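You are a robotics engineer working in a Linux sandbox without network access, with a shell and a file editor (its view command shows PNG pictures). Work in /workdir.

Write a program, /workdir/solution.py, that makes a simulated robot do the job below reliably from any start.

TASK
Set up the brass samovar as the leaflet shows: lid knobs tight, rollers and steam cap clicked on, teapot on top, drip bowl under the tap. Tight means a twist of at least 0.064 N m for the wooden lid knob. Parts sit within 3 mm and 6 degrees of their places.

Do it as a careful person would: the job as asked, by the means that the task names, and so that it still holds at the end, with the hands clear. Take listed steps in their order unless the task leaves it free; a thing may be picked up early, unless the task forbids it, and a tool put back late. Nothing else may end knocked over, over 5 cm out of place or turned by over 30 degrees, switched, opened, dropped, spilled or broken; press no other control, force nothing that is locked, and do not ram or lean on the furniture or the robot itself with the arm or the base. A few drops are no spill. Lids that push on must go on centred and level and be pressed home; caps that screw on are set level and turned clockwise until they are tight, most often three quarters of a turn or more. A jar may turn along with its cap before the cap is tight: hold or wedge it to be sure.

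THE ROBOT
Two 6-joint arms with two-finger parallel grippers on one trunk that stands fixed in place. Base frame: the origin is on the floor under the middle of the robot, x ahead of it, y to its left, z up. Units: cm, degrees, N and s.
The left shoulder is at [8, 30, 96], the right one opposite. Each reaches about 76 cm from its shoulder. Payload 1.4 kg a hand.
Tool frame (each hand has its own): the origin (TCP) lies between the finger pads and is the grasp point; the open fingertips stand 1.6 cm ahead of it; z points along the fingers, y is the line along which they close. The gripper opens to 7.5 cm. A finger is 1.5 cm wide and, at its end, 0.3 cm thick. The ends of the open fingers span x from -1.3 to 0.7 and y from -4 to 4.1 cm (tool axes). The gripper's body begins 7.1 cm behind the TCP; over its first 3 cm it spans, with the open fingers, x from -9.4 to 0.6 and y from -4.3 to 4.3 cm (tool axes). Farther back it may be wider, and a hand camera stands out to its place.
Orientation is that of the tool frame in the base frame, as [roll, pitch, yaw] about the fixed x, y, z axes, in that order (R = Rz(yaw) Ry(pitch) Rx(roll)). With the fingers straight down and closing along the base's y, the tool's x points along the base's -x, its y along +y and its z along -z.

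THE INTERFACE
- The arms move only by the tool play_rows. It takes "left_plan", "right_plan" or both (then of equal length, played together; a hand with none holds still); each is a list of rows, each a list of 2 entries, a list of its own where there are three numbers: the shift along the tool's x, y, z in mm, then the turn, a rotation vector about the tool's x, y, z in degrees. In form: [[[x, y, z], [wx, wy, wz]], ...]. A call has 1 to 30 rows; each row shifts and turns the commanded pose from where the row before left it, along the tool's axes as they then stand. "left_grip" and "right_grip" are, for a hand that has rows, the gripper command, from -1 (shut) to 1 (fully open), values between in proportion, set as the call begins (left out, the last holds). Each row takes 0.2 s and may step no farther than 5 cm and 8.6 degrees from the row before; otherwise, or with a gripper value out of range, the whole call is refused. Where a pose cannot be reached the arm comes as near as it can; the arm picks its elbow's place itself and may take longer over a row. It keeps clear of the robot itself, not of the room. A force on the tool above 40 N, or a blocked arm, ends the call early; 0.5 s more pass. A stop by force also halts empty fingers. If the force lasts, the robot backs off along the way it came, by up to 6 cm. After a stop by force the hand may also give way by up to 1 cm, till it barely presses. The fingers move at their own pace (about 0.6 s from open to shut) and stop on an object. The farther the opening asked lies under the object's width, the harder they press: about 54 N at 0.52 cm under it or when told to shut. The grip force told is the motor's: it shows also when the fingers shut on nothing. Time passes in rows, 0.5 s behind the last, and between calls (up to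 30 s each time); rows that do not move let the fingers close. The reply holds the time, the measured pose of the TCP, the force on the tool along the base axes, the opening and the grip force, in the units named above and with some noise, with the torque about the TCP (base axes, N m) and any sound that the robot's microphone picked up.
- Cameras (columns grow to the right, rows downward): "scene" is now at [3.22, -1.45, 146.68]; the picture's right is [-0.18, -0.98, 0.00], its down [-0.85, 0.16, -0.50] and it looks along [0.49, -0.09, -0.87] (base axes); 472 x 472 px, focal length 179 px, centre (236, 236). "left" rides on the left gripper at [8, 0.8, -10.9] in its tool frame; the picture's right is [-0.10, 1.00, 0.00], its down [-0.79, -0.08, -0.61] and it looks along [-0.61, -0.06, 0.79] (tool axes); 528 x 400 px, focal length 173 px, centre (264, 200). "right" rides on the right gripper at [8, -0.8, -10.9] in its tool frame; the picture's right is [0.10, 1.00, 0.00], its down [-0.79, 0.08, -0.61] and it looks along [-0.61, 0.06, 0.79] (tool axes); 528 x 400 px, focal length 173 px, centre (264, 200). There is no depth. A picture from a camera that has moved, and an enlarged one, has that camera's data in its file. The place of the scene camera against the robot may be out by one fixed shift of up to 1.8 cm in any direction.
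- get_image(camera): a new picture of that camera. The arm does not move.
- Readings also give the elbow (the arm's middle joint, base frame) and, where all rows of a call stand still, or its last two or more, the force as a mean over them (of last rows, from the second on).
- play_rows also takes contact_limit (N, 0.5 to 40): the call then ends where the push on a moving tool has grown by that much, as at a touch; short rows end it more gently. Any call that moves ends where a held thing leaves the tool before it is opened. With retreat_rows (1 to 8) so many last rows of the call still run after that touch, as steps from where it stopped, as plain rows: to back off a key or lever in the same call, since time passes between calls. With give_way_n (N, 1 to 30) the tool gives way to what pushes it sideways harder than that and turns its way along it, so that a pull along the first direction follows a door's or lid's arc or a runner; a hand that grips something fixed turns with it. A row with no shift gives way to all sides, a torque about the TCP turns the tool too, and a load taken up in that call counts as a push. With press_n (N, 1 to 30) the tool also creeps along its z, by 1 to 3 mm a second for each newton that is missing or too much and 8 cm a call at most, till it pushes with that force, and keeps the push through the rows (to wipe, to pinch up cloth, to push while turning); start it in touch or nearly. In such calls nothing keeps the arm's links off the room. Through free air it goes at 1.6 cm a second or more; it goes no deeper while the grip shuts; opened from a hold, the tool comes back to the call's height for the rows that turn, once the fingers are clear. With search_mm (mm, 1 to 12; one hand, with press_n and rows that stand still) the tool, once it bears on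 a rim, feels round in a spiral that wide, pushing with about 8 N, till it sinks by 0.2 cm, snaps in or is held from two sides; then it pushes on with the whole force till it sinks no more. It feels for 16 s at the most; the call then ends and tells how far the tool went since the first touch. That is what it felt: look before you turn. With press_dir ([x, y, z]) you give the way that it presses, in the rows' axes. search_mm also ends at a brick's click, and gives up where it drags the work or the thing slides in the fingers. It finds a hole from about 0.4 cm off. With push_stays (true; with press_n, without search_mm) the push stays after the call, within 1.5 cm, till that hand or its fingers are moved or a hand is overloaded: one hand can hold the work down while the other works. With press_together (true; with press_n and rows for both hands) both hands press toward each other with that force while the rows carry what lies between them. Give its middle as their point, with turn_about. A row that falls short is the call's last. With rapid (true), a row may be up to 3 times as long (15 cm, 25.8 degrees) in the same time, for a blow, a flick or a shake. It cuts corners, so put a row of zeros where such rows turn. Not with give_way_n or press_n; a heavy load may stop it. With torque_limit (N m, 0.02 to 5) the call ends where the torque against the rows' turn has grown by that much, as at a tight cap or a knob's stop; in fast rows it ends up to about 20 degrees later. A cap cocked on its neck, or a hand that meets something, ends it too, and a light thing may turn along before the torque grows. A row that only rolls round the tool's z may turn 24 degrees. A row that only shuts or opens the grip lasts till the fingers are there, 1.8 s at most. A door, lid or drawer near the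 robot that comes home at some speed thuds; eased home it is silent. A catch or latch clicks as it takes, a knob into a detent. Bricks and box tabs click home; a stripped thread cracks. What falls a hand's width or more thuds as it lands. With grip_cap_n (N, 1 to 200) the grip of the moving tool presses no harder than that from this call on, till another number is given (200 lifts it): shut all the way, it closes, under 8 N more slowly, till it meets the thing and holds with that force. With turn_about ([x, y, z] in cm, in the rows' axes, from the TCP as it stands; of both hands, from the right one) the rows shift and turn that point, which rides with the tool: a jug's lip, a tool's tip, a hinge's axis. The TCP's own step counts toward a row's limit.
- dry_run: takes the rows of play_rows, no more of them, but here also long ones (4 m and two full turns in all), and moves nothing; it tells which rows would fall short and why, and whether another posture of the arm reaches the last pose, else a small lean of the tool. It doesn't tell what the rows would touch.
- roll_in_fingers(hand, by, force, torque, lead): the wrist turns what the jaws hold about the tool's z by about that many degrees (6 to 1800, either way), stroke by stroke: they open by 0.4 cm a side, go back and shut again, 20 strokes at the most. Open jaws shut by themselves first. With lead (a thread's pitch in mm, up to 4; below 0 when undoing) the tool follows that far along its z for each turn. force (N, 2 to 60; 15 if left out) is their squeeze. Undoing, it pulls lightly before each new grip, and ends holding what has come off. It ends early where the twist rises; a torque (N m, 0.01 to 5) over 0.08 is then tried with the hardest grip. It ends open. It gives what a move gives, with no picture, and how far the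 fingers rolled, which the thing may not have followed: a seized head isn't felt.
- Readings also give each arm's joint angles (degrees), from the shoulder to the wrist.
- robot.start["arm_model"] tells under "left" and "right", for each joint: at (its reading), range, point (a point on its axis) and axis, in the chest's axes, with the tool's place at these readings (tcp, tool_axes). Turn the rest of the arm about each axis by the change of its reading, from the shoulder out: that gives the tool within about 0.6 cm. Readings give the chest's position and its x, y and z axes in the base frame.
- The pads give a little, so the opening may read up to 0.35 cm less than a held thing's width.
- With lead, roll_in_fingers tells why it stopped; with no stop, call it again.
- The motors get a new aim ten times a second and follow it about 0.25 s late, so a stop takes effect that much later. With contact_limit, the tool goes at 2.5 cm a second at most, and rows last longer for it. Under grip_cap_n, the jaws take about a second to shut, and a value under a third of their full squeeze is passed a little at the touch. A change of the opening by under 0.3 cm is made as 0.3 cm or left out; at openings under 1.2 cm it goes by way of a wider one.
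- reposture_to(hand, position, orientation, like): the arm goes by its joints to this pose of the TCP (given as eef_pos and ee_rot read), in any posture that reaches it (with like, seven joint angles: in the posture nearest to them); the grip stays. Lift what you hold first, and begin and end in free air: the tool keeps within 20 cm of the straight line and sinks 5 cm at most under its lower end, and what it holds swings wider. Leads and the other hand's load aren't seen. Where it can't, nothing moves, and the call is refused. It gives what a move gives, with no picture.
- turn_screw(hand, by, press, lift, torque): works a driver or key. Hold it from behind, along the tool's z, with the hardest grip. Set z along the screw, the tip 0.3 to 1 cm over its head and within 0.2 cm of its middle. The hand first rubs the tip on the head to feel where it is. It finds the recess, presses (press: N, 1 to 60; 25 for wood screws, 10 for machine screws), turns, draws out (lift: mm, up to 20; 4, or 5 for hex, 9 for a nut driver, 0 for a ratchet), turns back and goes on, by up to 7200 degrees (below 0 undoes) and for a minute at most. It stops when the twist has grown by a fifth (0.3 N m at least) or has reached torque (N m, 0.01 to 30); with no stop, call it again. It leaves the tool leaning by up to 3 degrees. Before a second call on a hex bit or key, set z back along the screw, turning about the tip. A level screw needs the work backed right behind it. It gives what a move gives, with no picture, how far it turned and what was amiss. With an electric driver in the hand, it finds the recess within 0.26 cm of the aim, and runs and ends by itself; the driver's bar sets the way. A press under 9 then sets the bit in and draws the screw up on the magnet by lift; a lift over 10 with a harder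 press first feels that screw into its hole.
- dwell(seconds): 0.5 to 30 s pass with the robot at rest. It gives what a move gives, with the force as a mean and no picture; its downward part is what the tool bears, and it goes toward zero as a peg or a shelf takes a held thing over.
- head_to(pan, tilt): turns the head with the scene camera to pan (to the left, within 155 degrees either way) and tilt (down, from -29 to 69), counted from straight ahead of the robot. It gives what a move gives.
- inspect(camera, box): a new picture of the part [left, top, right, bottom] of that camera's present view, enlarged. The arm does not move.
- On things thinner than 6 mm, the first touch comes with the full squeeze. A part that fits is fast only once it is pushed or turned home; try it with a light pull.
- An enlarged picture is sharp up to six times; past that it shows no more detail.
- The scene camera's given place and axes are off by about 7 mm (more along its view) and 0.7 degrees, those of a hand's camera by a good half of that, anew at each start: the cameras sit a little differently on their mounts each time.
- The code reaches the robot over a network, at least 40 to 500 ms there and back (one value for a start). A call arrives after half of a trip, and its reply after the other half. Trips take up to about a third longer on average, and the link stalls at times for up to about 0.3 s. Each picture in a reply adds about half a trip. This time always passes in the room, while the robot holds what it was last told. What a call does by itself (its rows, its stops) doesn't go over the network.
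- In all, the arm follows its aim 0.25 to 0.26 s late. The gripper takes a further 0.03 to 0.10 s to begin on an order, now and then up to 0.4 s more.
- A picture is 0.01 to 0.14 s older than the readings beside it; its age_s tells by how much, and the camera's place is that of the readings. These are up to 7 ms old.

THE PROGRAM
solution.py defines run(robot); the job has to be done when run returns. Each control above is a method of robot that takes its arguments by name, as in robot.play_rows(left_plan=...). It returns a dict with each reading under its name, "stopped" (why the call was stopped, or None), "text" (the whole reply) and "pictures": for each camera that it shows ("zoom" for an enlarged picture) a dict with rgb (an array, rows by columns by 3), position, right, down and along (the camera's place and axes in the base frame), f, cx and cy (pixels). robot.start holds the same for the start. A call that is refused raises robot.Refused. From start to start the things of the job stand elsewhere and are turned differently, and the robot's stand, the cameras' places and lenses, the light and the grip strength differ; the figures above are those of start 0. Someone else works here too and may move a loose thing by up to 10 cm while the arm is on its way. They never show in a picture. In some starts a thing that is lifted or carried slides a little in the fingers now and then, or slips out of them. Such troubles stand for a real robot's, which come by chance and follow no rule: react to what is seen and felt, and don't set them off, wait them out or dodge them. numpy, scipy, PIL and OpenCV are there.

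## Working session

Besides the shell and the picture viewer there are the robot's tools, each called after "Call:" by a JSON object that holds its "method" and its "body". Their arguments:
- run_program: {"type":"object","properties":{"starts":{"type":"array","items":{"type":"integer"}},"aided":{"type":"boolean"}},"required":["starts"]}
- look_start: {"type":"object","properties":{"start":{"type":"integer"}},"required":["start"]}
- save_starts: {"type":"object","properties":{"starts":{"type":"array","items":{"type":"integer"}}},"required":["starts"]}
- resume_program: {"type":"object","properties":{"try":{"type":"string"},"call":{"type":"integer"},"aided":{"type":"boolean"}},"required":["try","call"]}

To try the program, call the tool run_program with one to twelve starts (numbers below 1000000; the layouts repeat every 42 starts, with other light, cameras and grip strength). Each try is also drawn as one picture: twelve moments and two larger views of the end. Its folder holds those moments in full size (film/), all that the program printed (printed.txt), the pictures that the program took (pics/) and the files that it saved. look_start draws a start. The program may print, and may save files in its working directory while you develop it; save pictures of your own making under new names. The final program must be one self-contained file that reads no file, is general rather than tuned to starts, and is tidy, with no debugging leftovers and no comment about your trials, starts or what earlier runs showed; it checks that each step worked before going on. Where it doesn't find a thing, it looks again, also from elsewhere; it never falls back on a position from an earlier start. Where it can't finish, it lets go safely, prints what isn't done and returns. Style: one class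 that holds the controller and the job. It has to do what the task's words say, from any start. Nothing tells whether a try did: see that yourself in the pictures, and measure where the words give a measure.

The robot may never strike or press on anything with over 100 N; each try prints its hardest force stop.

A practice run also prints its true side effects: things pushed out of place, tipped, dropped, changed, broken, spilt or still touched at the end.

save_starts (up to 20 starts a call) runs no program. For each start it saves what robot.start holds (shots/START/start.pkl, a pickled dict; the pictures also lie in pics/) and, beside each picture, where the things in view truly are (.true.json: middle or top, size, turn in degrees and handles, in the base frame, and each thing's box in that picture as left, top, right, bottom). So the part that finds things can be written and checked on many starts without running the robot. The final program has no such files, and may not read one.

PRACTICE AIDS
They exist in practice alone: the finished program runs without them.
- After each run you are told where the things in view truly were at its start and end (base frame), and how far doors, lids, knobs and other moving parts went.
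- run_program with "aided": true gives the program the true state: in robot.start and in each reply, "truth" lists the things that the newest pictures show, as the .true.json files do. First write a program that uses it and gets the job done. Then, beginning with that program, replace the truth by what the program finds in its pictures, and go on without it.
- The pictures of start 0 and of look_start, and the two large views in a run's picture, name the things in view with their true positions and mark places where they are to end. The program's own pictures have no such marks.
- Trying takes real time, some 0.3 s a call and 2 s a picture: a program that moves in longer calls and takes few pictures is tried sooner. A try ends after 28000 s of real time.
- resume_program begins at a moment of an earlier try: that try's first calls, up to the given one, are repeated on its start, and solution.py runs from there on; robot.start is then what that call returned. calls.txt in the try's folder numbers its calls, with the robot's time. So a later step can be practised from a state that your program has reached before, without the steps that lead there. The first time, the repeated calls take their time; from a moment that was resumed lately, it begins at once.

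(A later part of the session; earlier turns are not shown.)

```bash
cd /workdir; wc -l src/*.py; cat solution.py; cat dev.py
```

```text
   120 src/a_geom.py
   135 src/b_shape.py
   160 src/c_parts.py
   276 src/d_fit.py
   166 src/e_arm.py
    50 src/f_head.py
   141 src/g_see.py
   154 src/h_move.py
   154 src/i_plan.py
   158 src/j_look.py
   485 src/k_job.py
  1999 total
import sys;sys.path.insert(0,'/workdir')
from dev import *
def run(robot):
    J=DevJob(robot);J.restore('019_start0',264)
    for a in J.arms:J.resync(a)
    J.seats(4,12)
"""dev harness: logs calls, pictures and checkpoints; loaded by solution.py while developing"""
import sys;sys.path.insert(0,'/workdir')
from dv import *
import dv,traceback,io
class Spy:
    def __init__(s,robot,n=0): s.r=robot;s.n=n;s.start=robot.start;s.Refused=robot.Refused;s.truth=None
    def __getattr__(s,k):
        f=getattr(s.r,k)
        def g(**kw):
            s.n+=1;r=f(**kw);s.last=r
            if 'truth' in r: s.truth=r['truth']
            return r
        return g
class Pk(pickle.Pickler):
    def persistent_id(s,o):
        for k in ('SAMOVAR','CUTTING_BOARD','GREEN_BOARD','TABLE','LEAFLET','PALM','FOREARM','WRIST'):
            if o is getattr(dv,k):return k
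        if isinstance(o,Kind):return f'KINDS[{KINDS.index(o)}]'
        if isinstance(o,Seat):return f'SEATS[{SEATS.index(o)}]'
        if isinstance(o,Grip):return [f'KINDS[{i}].grips[{k.grips.index(o)}]' for i,k in enumerate(KINDS) if o in k.grips][0]
        if isinstance(o,Shape):return ([f'KINDS[{i}].shape' for i,k in enumerate(KINDS) if k.shape is o]+[f'FINGERS[{i}]' for i in(0,1) if FINGERS[i] is o])[0]
class Un(pickle.Unpickler):
    def persistent_load(s,k): return eval(k,vars(dv))
def dump(o,f): Pk(open(f,'wb')).dump(o)
def load(f): return Un(open(f,'rb')).load()
class DevJob(SamovarJob):
    loud=False
    def __init__(s,robot):
        super().__init__(Spy(robot));s.log=[];s.notes=[]
    def play(s,arm,commands,opening=None,**o):
        r0=arm.readings.copy()
        try: super().play(arm,commands,opening,**o)
        finally:
            r=s.reply;h=arm.name
            s.log.append(dict(n=s.robot.n,h=h,r0=r0,r=arm.readings.copy(),c=arm.command.copy(),push=norm(arm.push),bias=arm.bias.copy(),held=arm.held and arm.held.kind.name,F=r[h+'_contact_force'],M=r[h+'_torque'],t=r['time_s'],w=arm.width,raw=np.delete(r[h+'_joint angles'],2),chest=r['chest position']))
    def state(s): return {k:v for k,v in s.__dict__.items() if k not in('robot','log','scene','reply','lastobs')}
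    def checkpoint(s,tag):
        s.take(s.robot.dwell(seconds=0.5));dump((s.state(),s.robot.start),f'ck_{s.robot.n:04d}.pk');print(f'CK {s.robot.n} {tag} t={s.reply["time_s"]:.0f} cpu={time.process_time():.0f}')
    def restore(s,d,n):
        st,start=load(f'/workdir/runs/{d}/ck_{n:04d}.pk');s.__dict__.update(st);[setattr(a,'push',0*Z) for a in s.arms];[(p.__dict__.setdefault('fast',bool(p.set)),p.__dict__.setdefault('turned',0)) for p in s.parts];s.take(s.robot.start);s.robot.start=start;s.robot.n=n;s.casts={dict(scene=s.head,left=s.arms[0].camera,right=s.arms[1].camera).get(k,k):v for k,v in s.casts.items()}
    def show(s,pics,tag):
        if not pics: return
        ims=[overlay(p,min(1.2,640/p.size[0]),f'{s.robot.n} {tag}',p.camera is not s.head) for p in pics]
        sheet(ims,3,f'v{s.robot.n:04d}_{tag}.jpg')
    def done(s): pickle.dump(s.log,open('log.pk','wb'))
    def sight(s,arm,part):
        T=part.middle
        p=super().sight(arm,part);s.show([p],'sight');print(f'  {s.robot.n} sight {p.score(part):.2f} moved',part.middle-T,s.tr(part)[-22:]) if s.loud or norm(part.middle-T)>.25 else 0;return p
    def check_hold(s,arm):
        T=arm.held.T.copy();v=super().check_hold(arm);s.show([v],'hold');(s.loud or v.score(arm.held)<.3) and print(f'  {s.robot.n} hold {v.score(arm.held):.2f} w{arm.width}',apply(arm.held.T,arm.hold.middle)-Z*arm.hold.depth,rotvec(arm.held.T@inv(T)).round(1));return v
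    def watch(s,arm,seat):
        o=s.seat_offset(arm.held,seat);P=super().watch(arm,seat);s.show(P,'watch')
        s.loud and dump((s.state(),[(dict(rgb=q.rgb,f=q.f,cx=q.centre[0]+.5,cy=q.centre[1]+.5,cast=q.cast),q.camera,q.things,q.screens) for q in P]),f'w_{s.robot.n:04d}.pk')
        (s.loud or norm(s.seat_offset(arm.held,seat)-o)>.2 or min(p.support(arm.held)[0] for p in P)<.25) and print(f'  {s.robot.n} watch',[round(p.support(arm.held)[0],2) for p in P],s.seat_offset(arm.held,seat),'d',round(norm(s.seat_offset(arm.held,seat)-o),2),'rot',s.misfit(arm.held,seat)[2:].round(1),s.tr(arm.held));return P
    def tr(s,part):
        T=s.robot.truth
        if not T:return ''
        T=T['things'] if isinstance(T,dict) else T
        S=[t for t in T if 'charcoal' in t['name']];c=[t for t in T if NAMES.get(t['name']) is part.kind]
        if S:s.S=upright(S[0]['centre'],S[0]['yaw']+90)@pose((3.4,0,-10.3))
        if not c or not hasattr(s,'S'):return ''
        m=apply(inv(s.samovar.T),part.middle);t=min(c,key=lambda t:norm(apply(inv(s.S),t['centre'])-m))
        return f"true {apply(inv(s.S),t['centre'])} y{t['yaw']:.0f} t{t['tilt']} err {(m-apply(inv(s.S),t['centre'])).round(1)}"
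    def feel(s,arm,seat,tag=''):
        r=s.reply;print(f'  {s.robot.n} {tag}',s.seat_offset(arm.held,seat),'F',r[arm.name+'_contact_force'],'rot',s.misfit(arm.held,seat)[2:].round(1),'bias',arm.bias.round(1))
    def take(s,r):
        if r.get('heard'):print(f'  {s.robot.n} HEARD',r['heard'],[round(norm(a.push),1) for a in s.arms])
        super().take(r)
    def pick(s,arm,part,grip,tool):
        print(f'  {s.robot.n} pick',part.kind.name,arm.name,'tilt',round(angle_between(tool[:3,2],-Z)),'grip',grip.width,grip.depth);super().pick(arm,part,grip,tool)
    def enter(s,arm,seat,rim,stray):
        ok=super().enter(arm,seat,rim,stray);s.feel(arm,seat,f'enter {rim} {ok}');return ok
    def sits(s,part,seat):
        ok=super().sits(part,seat);P=s.lastobs;s.show(P,'sits');print(f'  {s.robot.n} sits {ok}',[round(p.support(part)[0],2) for p in P],s.seat_offset(part,seat),s.misfit(part,seat)[2:].round(1),s.tr(part));return ok
    def observe(s,P,*a,**k):
        s.lastobs=P;return super().observe(P,*a,**k)
    def track_samovar(s):
        T=s.samovar.T;super().track_samovar();d=twist(inv(T)@s.samovar.T)[[0,1,5]]
        if norm(d*[1,1,.1])>.12 or s.loud: s.tr(s.parts[0]);print(f'  {s.robot.n} samovar moved',d,'err',twist(inv(s.S)@s.samovar.T)[[0,1,5]] if hasattr(s,'S') else '')
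    def holds_fast(s,arm):
        r=super().holds_fast(arm);print(f'  {s.robot.n} pull {r}');return r
    def present(s,arm,seat):
        super().present(arm,seat);print(f'  {s.robot.n} present tilt',round(angle_between(arm.hand.T[:3,2],-Z)),'in hand',apply(arm.held.T,arm.hold.middle)-Z*arm.hold.depth)
    def lid_turn(s,lid):
        r=super().lid_turn(lid);(not s.sc or abs(r)>6) and print(f'  {s.robot.n} lid turn {r:.1f}',s.tr(lid));return r
    def screw(s,knob):
        s.sc=knob;s.drags=[]
        d=None
        try: d=super().screw(knob);return d
        finally:
            s.sc=None;print(f'  {s.robot.n} screw turned {knob.turned} drag {d and round(d,2)}',s.tr(knob));open('screw.txt','a').write('\n'.join(s.drags)+'\n')
    def stroke(s,knob):
        a,t=super().stroke(knob);s.loud and print('  stroke',a.name,len(t),'pitch',round(angle_between(t[0][:3,2],-Z)),'az',round(heading(t[0][:3,2])));return a,t
    sc=None
    def drive(s,arm,*a,**k):
        r=super().drive(arm,*a,**k)
        if s.sc:
            d=apply(arm.hand.T,Z*TURNING.depth)-s.goal(s.sc.set)[:3,3]
            s.drags.append(f"{s.robot.n} w{arm.width:.2f} {d} az{heading(arm.hand.T[:3,2]):4.0f} Mz {s.reply[arm.name+'_torque'][2]} T{s.sc.turned} "+s.tr(s.sc)[:32]+str(getattr(s,'S',np.eye(4))[:2,3]))
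        return r
    def attempt(s,step,*a):
        super().attempt(step,*a);s.checkpoint(a[0].name if a else step.__name__)
    def recover(s,keep):
        s.show([s.picture(None,s.samovar.middle,35)],'trouble');super().recover(keep);print(f'  {s.robot.n} recovered; loose:',' '.join(f'{p.kind.name.split()[-1]}({p.middle[0]:.0f},{p.middle[1]:.0f},t{angle_between(p.T[:3,2],Z):.0f})' for p in s.parts if not p.parent))
    def seats(s,a,b):
        try:
            for seat in SEATS[a:b]: s.attempt(s.do_step,seat)
            if b>=12: s.attempt(s.check_over)
        except Exception: print(''.join(traceback.format_exc().splitlines(True)[-9:]).replace('^','').replace('~',''))
        s.done()
    def true(s,name):
        T=s.robot.truth;T=T['things'] if isinstance(T,dict) else T
        return [(t['centre'],t['yaw'],t['tilt'],*[(k,t[k]) for k in t if k not in('name','centre','yaw','tilt','size','box','foot_top_z')]) for t in T if name in t['name'] and t['centre'][2]>85]
```

```bash
cd /workdir; cat src/a_geom.py src/b_shape.py src/c_parts.py
```

```text
"""Sets up a brass samovar as its leaflet shows, with two arms and three cameras.

Every part has a shape model whose edges are fitted to the pictures. That gives the true pose of
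the parts and of the hands, which the arms' own readings miss by millimetres and degrees.
Units are cm, degrees and N; poses are 4x4 matrices in the base frame unless told otherwise.
"""
import itertools
from functools import cached_property

import cv2
import numpy as np
from scipy.spatial import ConvexHull, cKDTree
from scipy.spatial.transform import Rotation

X, Y, Z = np.eye(3)
inv, norm = np.linalg.inv, np.linalg.norm
RANDOM = np.random.default_rng(1)


# ---------------------------------------------------------------- geometry

def unit(v):
    v = np.asarray(v, float)
    return v / (norm(v, axis=-1, keepdims=True) + 1e-12)


def turn(vector):
    """Rotation matrix of a rotation vector in degrees."""
    return cv2.Rodrigues(np.radians(np.asarray(vector, float)))[0]


def rotvec(R):
    return np.degrees(Rotation.from_matrix(R[:3, :3]).as_rotvec())


def pose(position=(0, 0, 0), R=None):
    T = np.eye(4)
    T[:3, 3] = position
    if R is not None:
        T[:3, :3] = R
    return T


def upright(position, yaw=0):
    return pose(position, turn(Z * yaw))


def shifted(T, shift):
    return pose(shift) @ T


def turned(T, vector, pivot):
    R = turn(vector)
    return pose(pivot + R @ (T[:3, 3] - pivot), R @ T[:3, :3])


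def apply(T, points):
    return np.asarray(points, float) @ T[:3, :3].T + T[:3, 3]


def heading(v):
    return np.degrees(np.arctan2(v[1], v[0]))


def wrap(angle, period=360):
    return (angle + period / 2) % period - period / 2


def angle_between(a, b):
    return np.degrees(np.arctan2(norm(np.cross(a, b)), np.dot(a, b)))


def swing(a, b):
    """The smallest rotation vector that takes direction a to b."""
    return unit(np.cross(a, b)) * angle_between(a, b)


def across(axis):
    """Two unit vectors square to the axis and to each other."""
    a = unit(np.cross(axis, X if abs(axis[0]) < 0.8 else Y))
    return a, np.cross(axis, a)


def twist(T):
    return np.r_[T[:3, 3], rotvec(T)]


def untwist(v):
    """The pose, or poses, of a shift and a rotation vector."""
    v = np.asarray(v, float)
    T = np.tile(np.eye(4), v.shape[:-1] + (1, 1))
    T[..., :3, 3] = v[..., :3]
    T[..., :3, :3] = Rotation.from_rotvec(np.radians(v[..., 3:])).as_matrix()
    return T


def adjoint(T):
    """Takes a small twist in the axes of T to the parent's axes."""
    R, A = T[:3, :3], np.zeros((6, 6))
    A[:3, :3] = A[3:, 3:] = R
    A[:3, 3:] = np.radians(np.cross(T[:3, 3], R.T).T)
    return A


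def spins(angles):
    return untwist(np.outer(angles, np.r_[0, 0, 0, Z]))


def box_distance(points, low, high):
    beyond = np.maximum(np.subtract(low, points), np.subtract(points, high))
    return norm(np.maximum(beyond, 0), axis=-1) + np.minimum(beyond.max(-1), 0)


def first(items):
    return items[0]


def camera_pose(picture):
    U, _, V = np.linalg.svd(np.c_[picture['right'], picture['down'], picture['along']])
    return pose(picture['position'], U @ V)

# ---------------------------------------------------------------- shapes

class Shape:
    """A solid made of turned pieces and convex blocks; it tells where its edges show."""

    def __init__(self, spacing):
        self.spacing = spacing
        self.cones, self.blocks = np.zeros((0, 9)), []
        self.creases, self.sides = np.zeros((0, 14)), np.zeros((0, 16))
        self.cloud = np.zeros((0, 3))

    def _count(self, length):
        return int(np.ceil(length / self.spacing))

    def lathe(self, profile, at=(0, 0, 0), axis=Z, rims=True):
        """A turned piece. The profile of (radius, height) runs up the outside, then inward."""
        profile, at, axis = np.array(profile, float), np.array(at, float), unit(axis)
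        steps = np.diff(profile, axis=0)
        normals = unit(steps[:, ::-1] * [1, -1])
        e1, e2 = across(axis)
        for (r, h), step, n in zip(profile, steps, normals):
            rise = step[1] if abs(step[1]) > 1e-3 else 1e-3
            self.cones = np.vstack([self.cones, np.r_[at + h * axis, axis, rise, r, step[0] / rise]])
            if n[0] > 0.05:
                count = self._count(norm(step))
                rows = [np.r_[at + (h + k * step[1]) * axis, axis, r + k * step[0], n, step, side, 0, 0, 0, 0]
                        for k in (np.arange(count) + 0.5) / count for side in (-1, 1)]
                self.sides = np.vstack([self.sides, rows])
        for (r, h), n1, n2 in zip(profile[1:], normals, normals[1:]):
            if not rims or n1[0] * n2[1] - n1[1] * n2[0] <= 0:
                continue
            angles = np.linspace(0, 2 * np.pi, max(12, self._count(2 * np.pi * r)), endpoint=False)
            out = np.outer(np.cos(angles), e1) + np.outer(np.sin(angles), e2)
            rows = np.c_[at + h * axis + r * out, np.cross(axis, out), n1[0] * out + n1[1] * axis,
                         n2[0] * out + n2[1] * axis, np.full(len(out), n1 @ n2 < 0.72), np.zeros(len(out))]
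            self.creases = np.vstack([self.creases, rows])
        for a, b in zip(profile, profile[1:]):
            for r, h in np.linspace(a, b, self._count(norm(b - a)) + 1):
                angles = np.linspace(0, 2 * np.pi, 1 + self._count(2 * np.pi * r), endpoint=False)[:, None]
                self.cloud = np.vstack([self.cloud, at + h * axis + r * (np.cos(angles) * e1 + np.sin(angles) * e2)])
        return self

    def tube(self, points, radii):
        points = np.array(points, float)
        radii = np.broadcast_to(radii, len(points))
        for a, b, ra, rb in zip(points, points[1:], radii, radii[1:]):
            self.lathe([(ra, 0), (rb, norm(b - a))], a, b - a, rims=False)
        return self

    def block(self, points, edges=True):
        """The convex hull of the points."""
        points = np.array(points, float)
        hull = ConvexHull(points)
        self.blocks.append(np.unique(hull.equations.round(5), axis=0))
        for a, b, c in points[hull.simplices]:
            n = self._count(min(max(norm(b - a), norm(c - a)), 40 * self.spacing))
            u, v = np.triu_indices(n + 1)
            self.cloud = np.vstack([self.cloud, a + np.outer(u, b - a) / n + np.outer(n - v, c - a) / n])
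        pairs = [(i, j) for i, near in enumerate(hull.neighbors) for j in near if j > i]
        for i, j in pairs if edges else []:
            n1, n2 = hull.equations[[i, j], :3]
            a, b = points[np.intersect1d(hull.simplices[i], hull.simplices[j])]
            count = self._count(norm(b - a))
            if n1 @ n2 < 0.999:
                rows = [np.r_[a + k * (b - a), unit(b - a), n1, n2, n1 @ n2 < 0.72, 0]
                        for k in (np.arange(count) + 0.5) / count]
                self.creases = np.vstack([self.creases, rows])
        return self

    def box(self, xs, ys, zs, edges=True):
        return self.block(list(itertools.product(xs, ys, zs)), edges)

    @cached_property
    def middle(self):
        return (self.cloud.min(0) + self.cloud.max(0)) / 2

    @cached_property
    def reach(self):
        return norm(self.cloud - self.middle, axis=1).max() + 0.05

    @cached_property
    def surface(self):
        """Points spread evenly over the solid."""
        return self.cloud[np.unique(np.floor(self.cloud / (0.7 * self.spacing)), axis=0, return_index=True)[1]]

    def edges(self, eye):
        """Points, tangents and outward normals of the edges that face the eye, and which are outlines."""
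        c, s = self.creases, self.sides
        facing = [((eye - c[:, :3]) * c[:, k:k + 3]).sum(1) > 0 for k in (6, 9)]
        outline = facing[0] != facing[1]
        shown = outline | (facing[0] & (c[:, 12] > 0))
        axis, to_eye = s[:, 3:6], eye - s[:, :3]
        height = (to_eye * axis).sum(1)
        level = to_eye - height[:, None] * axis
        cos = (s[:, 7] * s[:, 6] - s[:, 8] * height) / (s[:, 7] * norm(level, axis=1) + 1e-9)
        sin = np.sqrt(np.clip(1 - cos ** 2, 0, 1)) * s[:, 11]
        out = cos[:, None] * unit(level) + sin[:, None] * np.cross(axis, unit(level))
        keep = np.r_[shown, np.abs(cos) < 0.98]
        self.last = keep
        self.every = np.vstack([c[:, :3], s[:, :3] + s[:, 6:7] * out])
        return (self.every[keep],
                np.vstack([c[:, 3:6], unit(s[:, 9:10] * out + s[:, 10:11] * axis)])[keep],
                np.vstack([unit(c[:, 6:9] + c[:, 9:12]), s[:, 7:8] * out + s[:, 8:9] * axis])[keep],
                np.r_[outline, np.ones(len(s), bool)][keep])

    def hides(self, eye, points):
        """Which of the points the solid hides from the eye."""
        hidden = np.zeros(len(points), bool)
        middle, reach = self.middle, self.reach
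        rays = points - eye
        along = np.clip(rays @ (middle - eye) / (rays ** 2).sum(1), 0, 1)
        near = norm(eye + along[:, None] * rays - middle, axis=1) < reach
        rays, hit = rays[near], np.zeros(near.sum(), bool)
        if not len(rays):
            return hidden
        with np.errstate(divide='ignore', invalid='ignore'):
            if len(self.cones):
                offset, axis = eye - self.cones[:, :3], self.cones[:, 3:6]
                rise, radius, slope = self.cones[:, 6:].T
                h0, dh = (offset * axis).sum(1), rays @ axis.T
                r0, dr = radius + slope * h0, slope * dh
                a = (rays ** 2).sum(1)[:, None] - dh ** 2 - dr ** 2
                b = rays @ offset.T - h0 * dh - r0 * dr
                root = np.sqrt(b * b - a * ((offset ** 2).sum(1) - h0 ** 2 - r0 ** 2))
                for t in ((-b - root) / a, (-b + root) / a):
                    k = (h0 + t * dh) / rise
                    hit |= ((t > 0) & (t < 1) & (k >= 0) & (k <= 1)).any(1)
            for planes in self.blocks:
                rate = rays @ planes[:, :3].T + 1e-12
                t = -(planes[:, :3] @ eye + planes[:, 3]) / rate
                hit |= np.where(rate < 0, t, 0).max(1).clip(0) < np.where(rate > 0, t, 1).min(1).clip(None, 1)
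        hidden[near] = hit
        return hidden



# ---------------------------------------------------------------- the things of the job
# A part's origin is the middle of its foot. The samovar's tap and the lid's vent point along -x.

def samovar_shape():
    shape = Shape(0.3).box((-5.42, 5.42), (-5.42, 5.42), (1.3, 1.9))
    shape.lathe([(4.4, 1.9), (4.4, 2.58), (2.78, 3.24), (2.78, 5.28), (2.95, 5.84), (5.22, 6.66), (6.55, 8.49),
                 (6.76, 12.04), (6.58, 15.35), (6.12, 16.86), (6.53, 17.13), (6.53, 17.23), (5.92, 17.23), (5.92, 9),
                 (2.18, 9), (2.18, 20.5), (1.88, 20.64), (1.81, 20.64), (1.81, 9)])
    for sx, sy in itertools.product((-1, 1), repeat=2):
        xs = (2.61 * sx, 3.05 * sx)
        shape.box(xs, (5.6 * sy, 10.08 * sy), (14.11, 14.67))
        shape.box(xs, (9.73 * sy, 10.08 * sy), (14.67, 15.37)).box(xs, (8.73 * sy, 9.08 * sy), (14.67, 15.37))
    shape.lathe([(0, 6.86), (0.72, 6.86), (1.08, 7.3), (1.08, 9.64), (0.65, 9.64), (0.65, 7.4)], (-9.82, 0, 0))
    shape.tube([(-6, 0, 8.22), (-9.2, 0, 8.22)], 0.62)
    return shape.tube([(-10.8, 0, 8.22), (-12.02, 0, 8.22), (-12.4, 0, 7.57), (-12.87, 0, 6.06)], 0.47)


def lid_shape():
    shape = Shape(0.25).lathe([(5.4, 0), (5.64, 0), (5.64, 0.5), (6.6, 0.5), (6.6, 0.8), (4.5, 1.1), (2.7, 1.3),
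                               (2.7, 2.21), (2.59, 2.44), (2.27, 2.44), (2.27, 0.6), (5.4, 0.6)])
    shape.spacing = 0.13
    for y in (-4.61, 4.61):
        shape.lathe([(0.23, 1.1), (0.23, 1.96), (0.16, 2.06), (0, 2.06)], (0, y, 0))
    return shape.lathe([(0.4, 1.1), (0.4, 1.75), (0.32, 1.87), (0, 1.87)], (-4.63, 0, 0))


def key_shape():
    shape = Shape(0.15).lathe([(0, 0), (0.34, 0), (0.47, 0.27), (0.47, 2.1), (0.84, 2.1), (0.84, 2.29), (0.36, 2.53),
                               (0.25, 3.4), (0, 3.4)])
    a = np.arange(13) * np.pi / 6
    for y, z in ((-0.92, 4.07), (0.92, 4.07), (0, 5.2)):
        shape.tube(np.c_[0 * a, y + 0.7 * np.cos(a), z + 0.7 * np.sin(a)], 0.21)
    return shape


def teapot_shape():
    shape = Shape(0.25).lathe([(0, 0), (2.65, 0), (2.65, 0.62), (3.9, 1.8), (4.33, 2.98), (3.7, 5.07), (2.3, 5.98),
                               (2.52, 6.58), (2.56, 6.8), (2.2, 6.8), (2.1, 6.1), (3.8, 3), (0, 0.5)])
    handle = (3.25, 5.09), (5.3, 5.61), (6.32, 5.48), (7.08, 4.02), (6.26, 3.13), (4.22, 2.16)
    shape.tube([(0, -y, z) for y, z in handle], 0.4)
    return shape.tube([(0, 3.86, 2.41), (0, 5.43, 3.5), (0, 6.07, 5.32), (0, 7.32, 6.66)], 0.56)


def cutting_board_shape():
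    shape = Shape(0.5).box((-9.95, 9.95), (-13.95, 13.95), (0.05, 0.92)).box((-8, -3), (9.85, 12.65), (1, 1.4))
    shape.spacing = 0.25
    return shape.lathe([(1.3, 1.4), (1.3, 2.6), (0.6, 2.6), (0.6, 1.4)], (-5.5, 11.25, 0))


# A finger's cross-sections in the tool frame: z, from x, to x, from y, to y.
FINGER_SECTIONS = np.array([(-5, -7.78, 0.58, 0.29, 2.28), (-3.2, -4.84, 0.56, 0.21, 1.54), (-1.3, -2.91, 0.54, 0, 0.75),
                            (1.15, -1.02, 0.55, 0, 0.28), (1.6, -0.5, 0.47, 0, 0.26)])


def finger_spheres():
    spheres = []
    for z in (1.46, 1.1, 0.6, 0, -0.7, -1.5, -2.5, -3.7, -5.1):
        x0, x1, y0, y1 = (np.interp(z, FINGER_SECTIONS[:, 0], column) for column in FINGER_SECTIONS.T[1:])
        r = (y1 - y0) / 2
        spheres += [(x, y0 + r, z, r) for x in np.linspace(x0 + r, x1 - r, 5)]
    return np.array(spheres)


def finger_shape(side):
    shape = Shape(0.2)
    for pair in zip(FINGER_SECTIONS, FINGER_SECTIONS[1:]):
        shape.block([(x, side * y, s[0]) for s in pair for x in s[1:3] for y in s[3:]])
    c = shape.creases
    shape.creases = c[((abs(c[:, 5]) > 0.1) | (c[:, 2] > 1.59)) & (c[:, 12] > 0)]
    return shape


SAMOVAR, CUTTING_BOARD = samovar_shape(), cutting_board_shape()
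BOARD_HALF = np.array([10, 14])
GREEN_BOARD = Shape(0.5).box((-9.92, 9.92), (-13.92, 13.92), (0.05, 0.92))
TABLE_SIZE, TABLE_HEIGHT = np.array([80.0, 121.6]), 74.0
TABLE = Shape(1.5).box((0, TABLE_SIZE[0]), (-TABLE_SIZE[1] / 2, TABLE_SIZE[1] / 2), (-3, -0.12))
LEAFLET = Shape(1).block([(x, y, z) for x, z in ((0, 0), (15.3, 26.5), (19.3, 0)) for y in (-21, 21)])
FINGERS = finger_shape(-1), finger_shape(1)
PALM = Shape(3).box((-10, 1), (-6.2, 6.2), (-9.3, -5), False).box((-7.4, -1.4), (-3, 3), (-21, -9), False)
FOREARM = Shape(5).block([(x, y, z + k) for x, z in ((-3, 0), (27, 6)) for y in (-4, 4) for k in (-4, 4)], False)
WRIST = Shape(5).box((0, 11), (-3.5, 3.5), (-3.5, 10), False)


class Grip:
    """A way to pinch a part: where, along which line, how wide it is there and how far up the fingers."""

    def __init__(self, middle, closing, width, depth=1.1, spare=1.5, cost=0.0):
        self.middle, self.closing, self.width = np.array(middle, float), closing, width
        self.depth, self.opening, self.cost = depth, min(width + spare, 7.5), cost

    def tool(self, pitch, side):
        """The tool's pose in the part's frame, leaning by the pitch from the part's axis."""
        y = side * self.closing
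        R = turn(-pitch * y) @ np.c_[np.cross(y, -Z), y, -Z]
        return pose(self.middle, R) @ pose((0.03, 0, -self.depth))


class Kind:
    """A kind of part.

    rests are the tilts at which it can lie. period is the turn about its axis that leaves it the
    same (0: any). A hold is a grip with a pose of the tool; twins are moves that leave the part the same.
    """

    def __init__(self, name, colour, shape, grips, rests=(0,), period=0, reversible=False, weight=0.0):
        self.name, self.colour, self.shape, self.weight = name, colour, shape, weight
        self.lead = shape.middle if reversible else np.zeros(3)
        self.rests, self.period, self.reversible = rests, period, reversible
        self.twins = spins(np.arange(0, 360, period or 15))
        if reversible:
            self.twins = np.vstack([self.twins, turned(np.eye(4), 180 * X, shape.middle) @ self.twins])
        pitches = np.arange(-180, 180, 7.5) if len(rests) > 1 else np.arange(-30, 91, 5) + rests[0]
        holds = [(grip, spin @ grip.tool(pitch, side)) for grip in grips for pitch in pitches
                 for spin in spins(np.arange(0, 360, 15) if period == 360 else [0])
                 for side in ((1, -1) if grip.middle[:2].any() else (1,))]
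        self.grips, self.tools = [grip for grip, _ in holds], np.array([tool for _, tool in holds])

    def resting(self, tilt, yaw):
        """Its pose at rest, with its middle over the origin."""
        R = turn(Z * yaw) @ turn(Y * tilt)
        return pose((R @ -self.shape.middle) * [1, 1, 0] - Z * (self.shape.cloud @ R[2]).min(), R)

    def yaws(self, tilt, step):
        """The turns that make it look different at this tilt."""
        return np.arange(0, (self.period or 1) if tilt % 180 == 0 else 180 if self.reversible else 360, step)


def lathe(spacing, *profile):
    return Shape(spacing).lathe(profile)


ROLLER = Kind('handle roller', 'wood', lathe(
    0.15, (0, 0), (0.22, 0), (0.22, 0.6), (0.68, 0.6), (0.85, 1.7), (0.85, 4.6), (0.68, 5.7), (0.22, 5.7),
    (0.22, 6.3), (0, 6.3)), [Grip((0, 0, 3.15), Y, 1.7, 1.15)], rests=(90,), reversible=True)
KEY = Kind('tap key', 'brass', key_shape(), [Grip((0, 0, 4.6), X, 0.42, 0.6, 2), Grip((0, 0, 4.07), Y, 3.66, 0.4, cost=0.7),
                                              Grip((0, 0, 4.07), Y, 3.66, 1.25, cost=2)], rests=(0, 99), period=180)
LID = Kind('ring lid', 'brass', lid_shape(), [Grip((0, 0, 2.15), Y, 5.4)], period=360)
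KNOB = Kind('lid knob', 'wood', lathe(
    0.1, (0.25, 0), (0.77, 0), (0.77, 0.29), (0.56, 0.5), (0.98, 0.85), (1.1, 1.83), (0.85, 2.27), (0, 2.42)),
    [Grip((0, 0, 1.5), Y, 2.15, spare=1)], rests=(0, 87, 180))
TURNING = Grip((0, 0, 1.9), Y, 2.15, 1.0, 1.0)
STEAM_CAP = Kind('steam cap', 'brass', lathe(0.1, (0.4, 0), (0.75, 0), (0.75, 1), (0.52, 1.39), (0, 1.5)),
                 [Grip((0, 0, 0.9), Y, 1.5)], rests=(0, 90))
FLUE_CAP = Kind('flue cap', 'brass', lathe(
    0.13, (0, 0), (1.65, 0), (1.65, 0.6), (2.26, 0.6), (2.26, 0.85), (1.25, 1.15), (0.4, 1.4), (0.4, 1.62), (0.77, 1.65),
    (0.77, 2.22), (0.55, 2.44), (0, 2.5)), [Grip((0, 0, 2.15), Y, 1.55)])
CROWN = Kind('crown', 'brass', lathe(
    0.25, (2.75, 0), (2.96, 0), (2.96, 4.46), (3.68, 5.21), (3.68, 6), (3.33, 6), (3.33, 5.34), (2.75, 5.34), (2.75, 0)),
    [Grip((3.5, 0, 6.15), X, 0.37, spare=1.3)])
TEAPOT = Kind('teapot', 'china', teapot_shape(), [Grip((0, 0, 6.7), Y, 5.1)], period=360)
TEAPOT_LID = Kind('teapot lid', 'china', lathe(
    0.13, (0, 0), (2, 0), (2, 0.6), (2.62, 0.6), (2.62, 0.78), (1.31, 1.32), (0.41, 1.46), (0.41, 1.85), (0.71, 1.9),
    (0.71, 2.53), (0.5, 2.72), (0, 2.8)), [Grip((0, 0, 2.3), Y, 1.42)])
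BOWL = Kind('drip bowl', 'brass', lathe(
    0.2, (0, 0), (1.7, 0), (1.7, 0.25), (2.67, 1.45), (2.9, 3), (2.71, 3), (2.47, 1.5), (1.5, 0.35), (0, 0.35)),
    [Grip((0, 0, 2.6), Y, 5.8), Grip((2.78, 0, 2.8), X, 0.2, cost=0.5)])
KINDS = (LID, TEAPOT, CROWN, BOWL, TEAPOT_LID, FLUE_CAP, ROLLER, ROLLER, KEY, KNOB, KNOB, STEAM_CAP)
```

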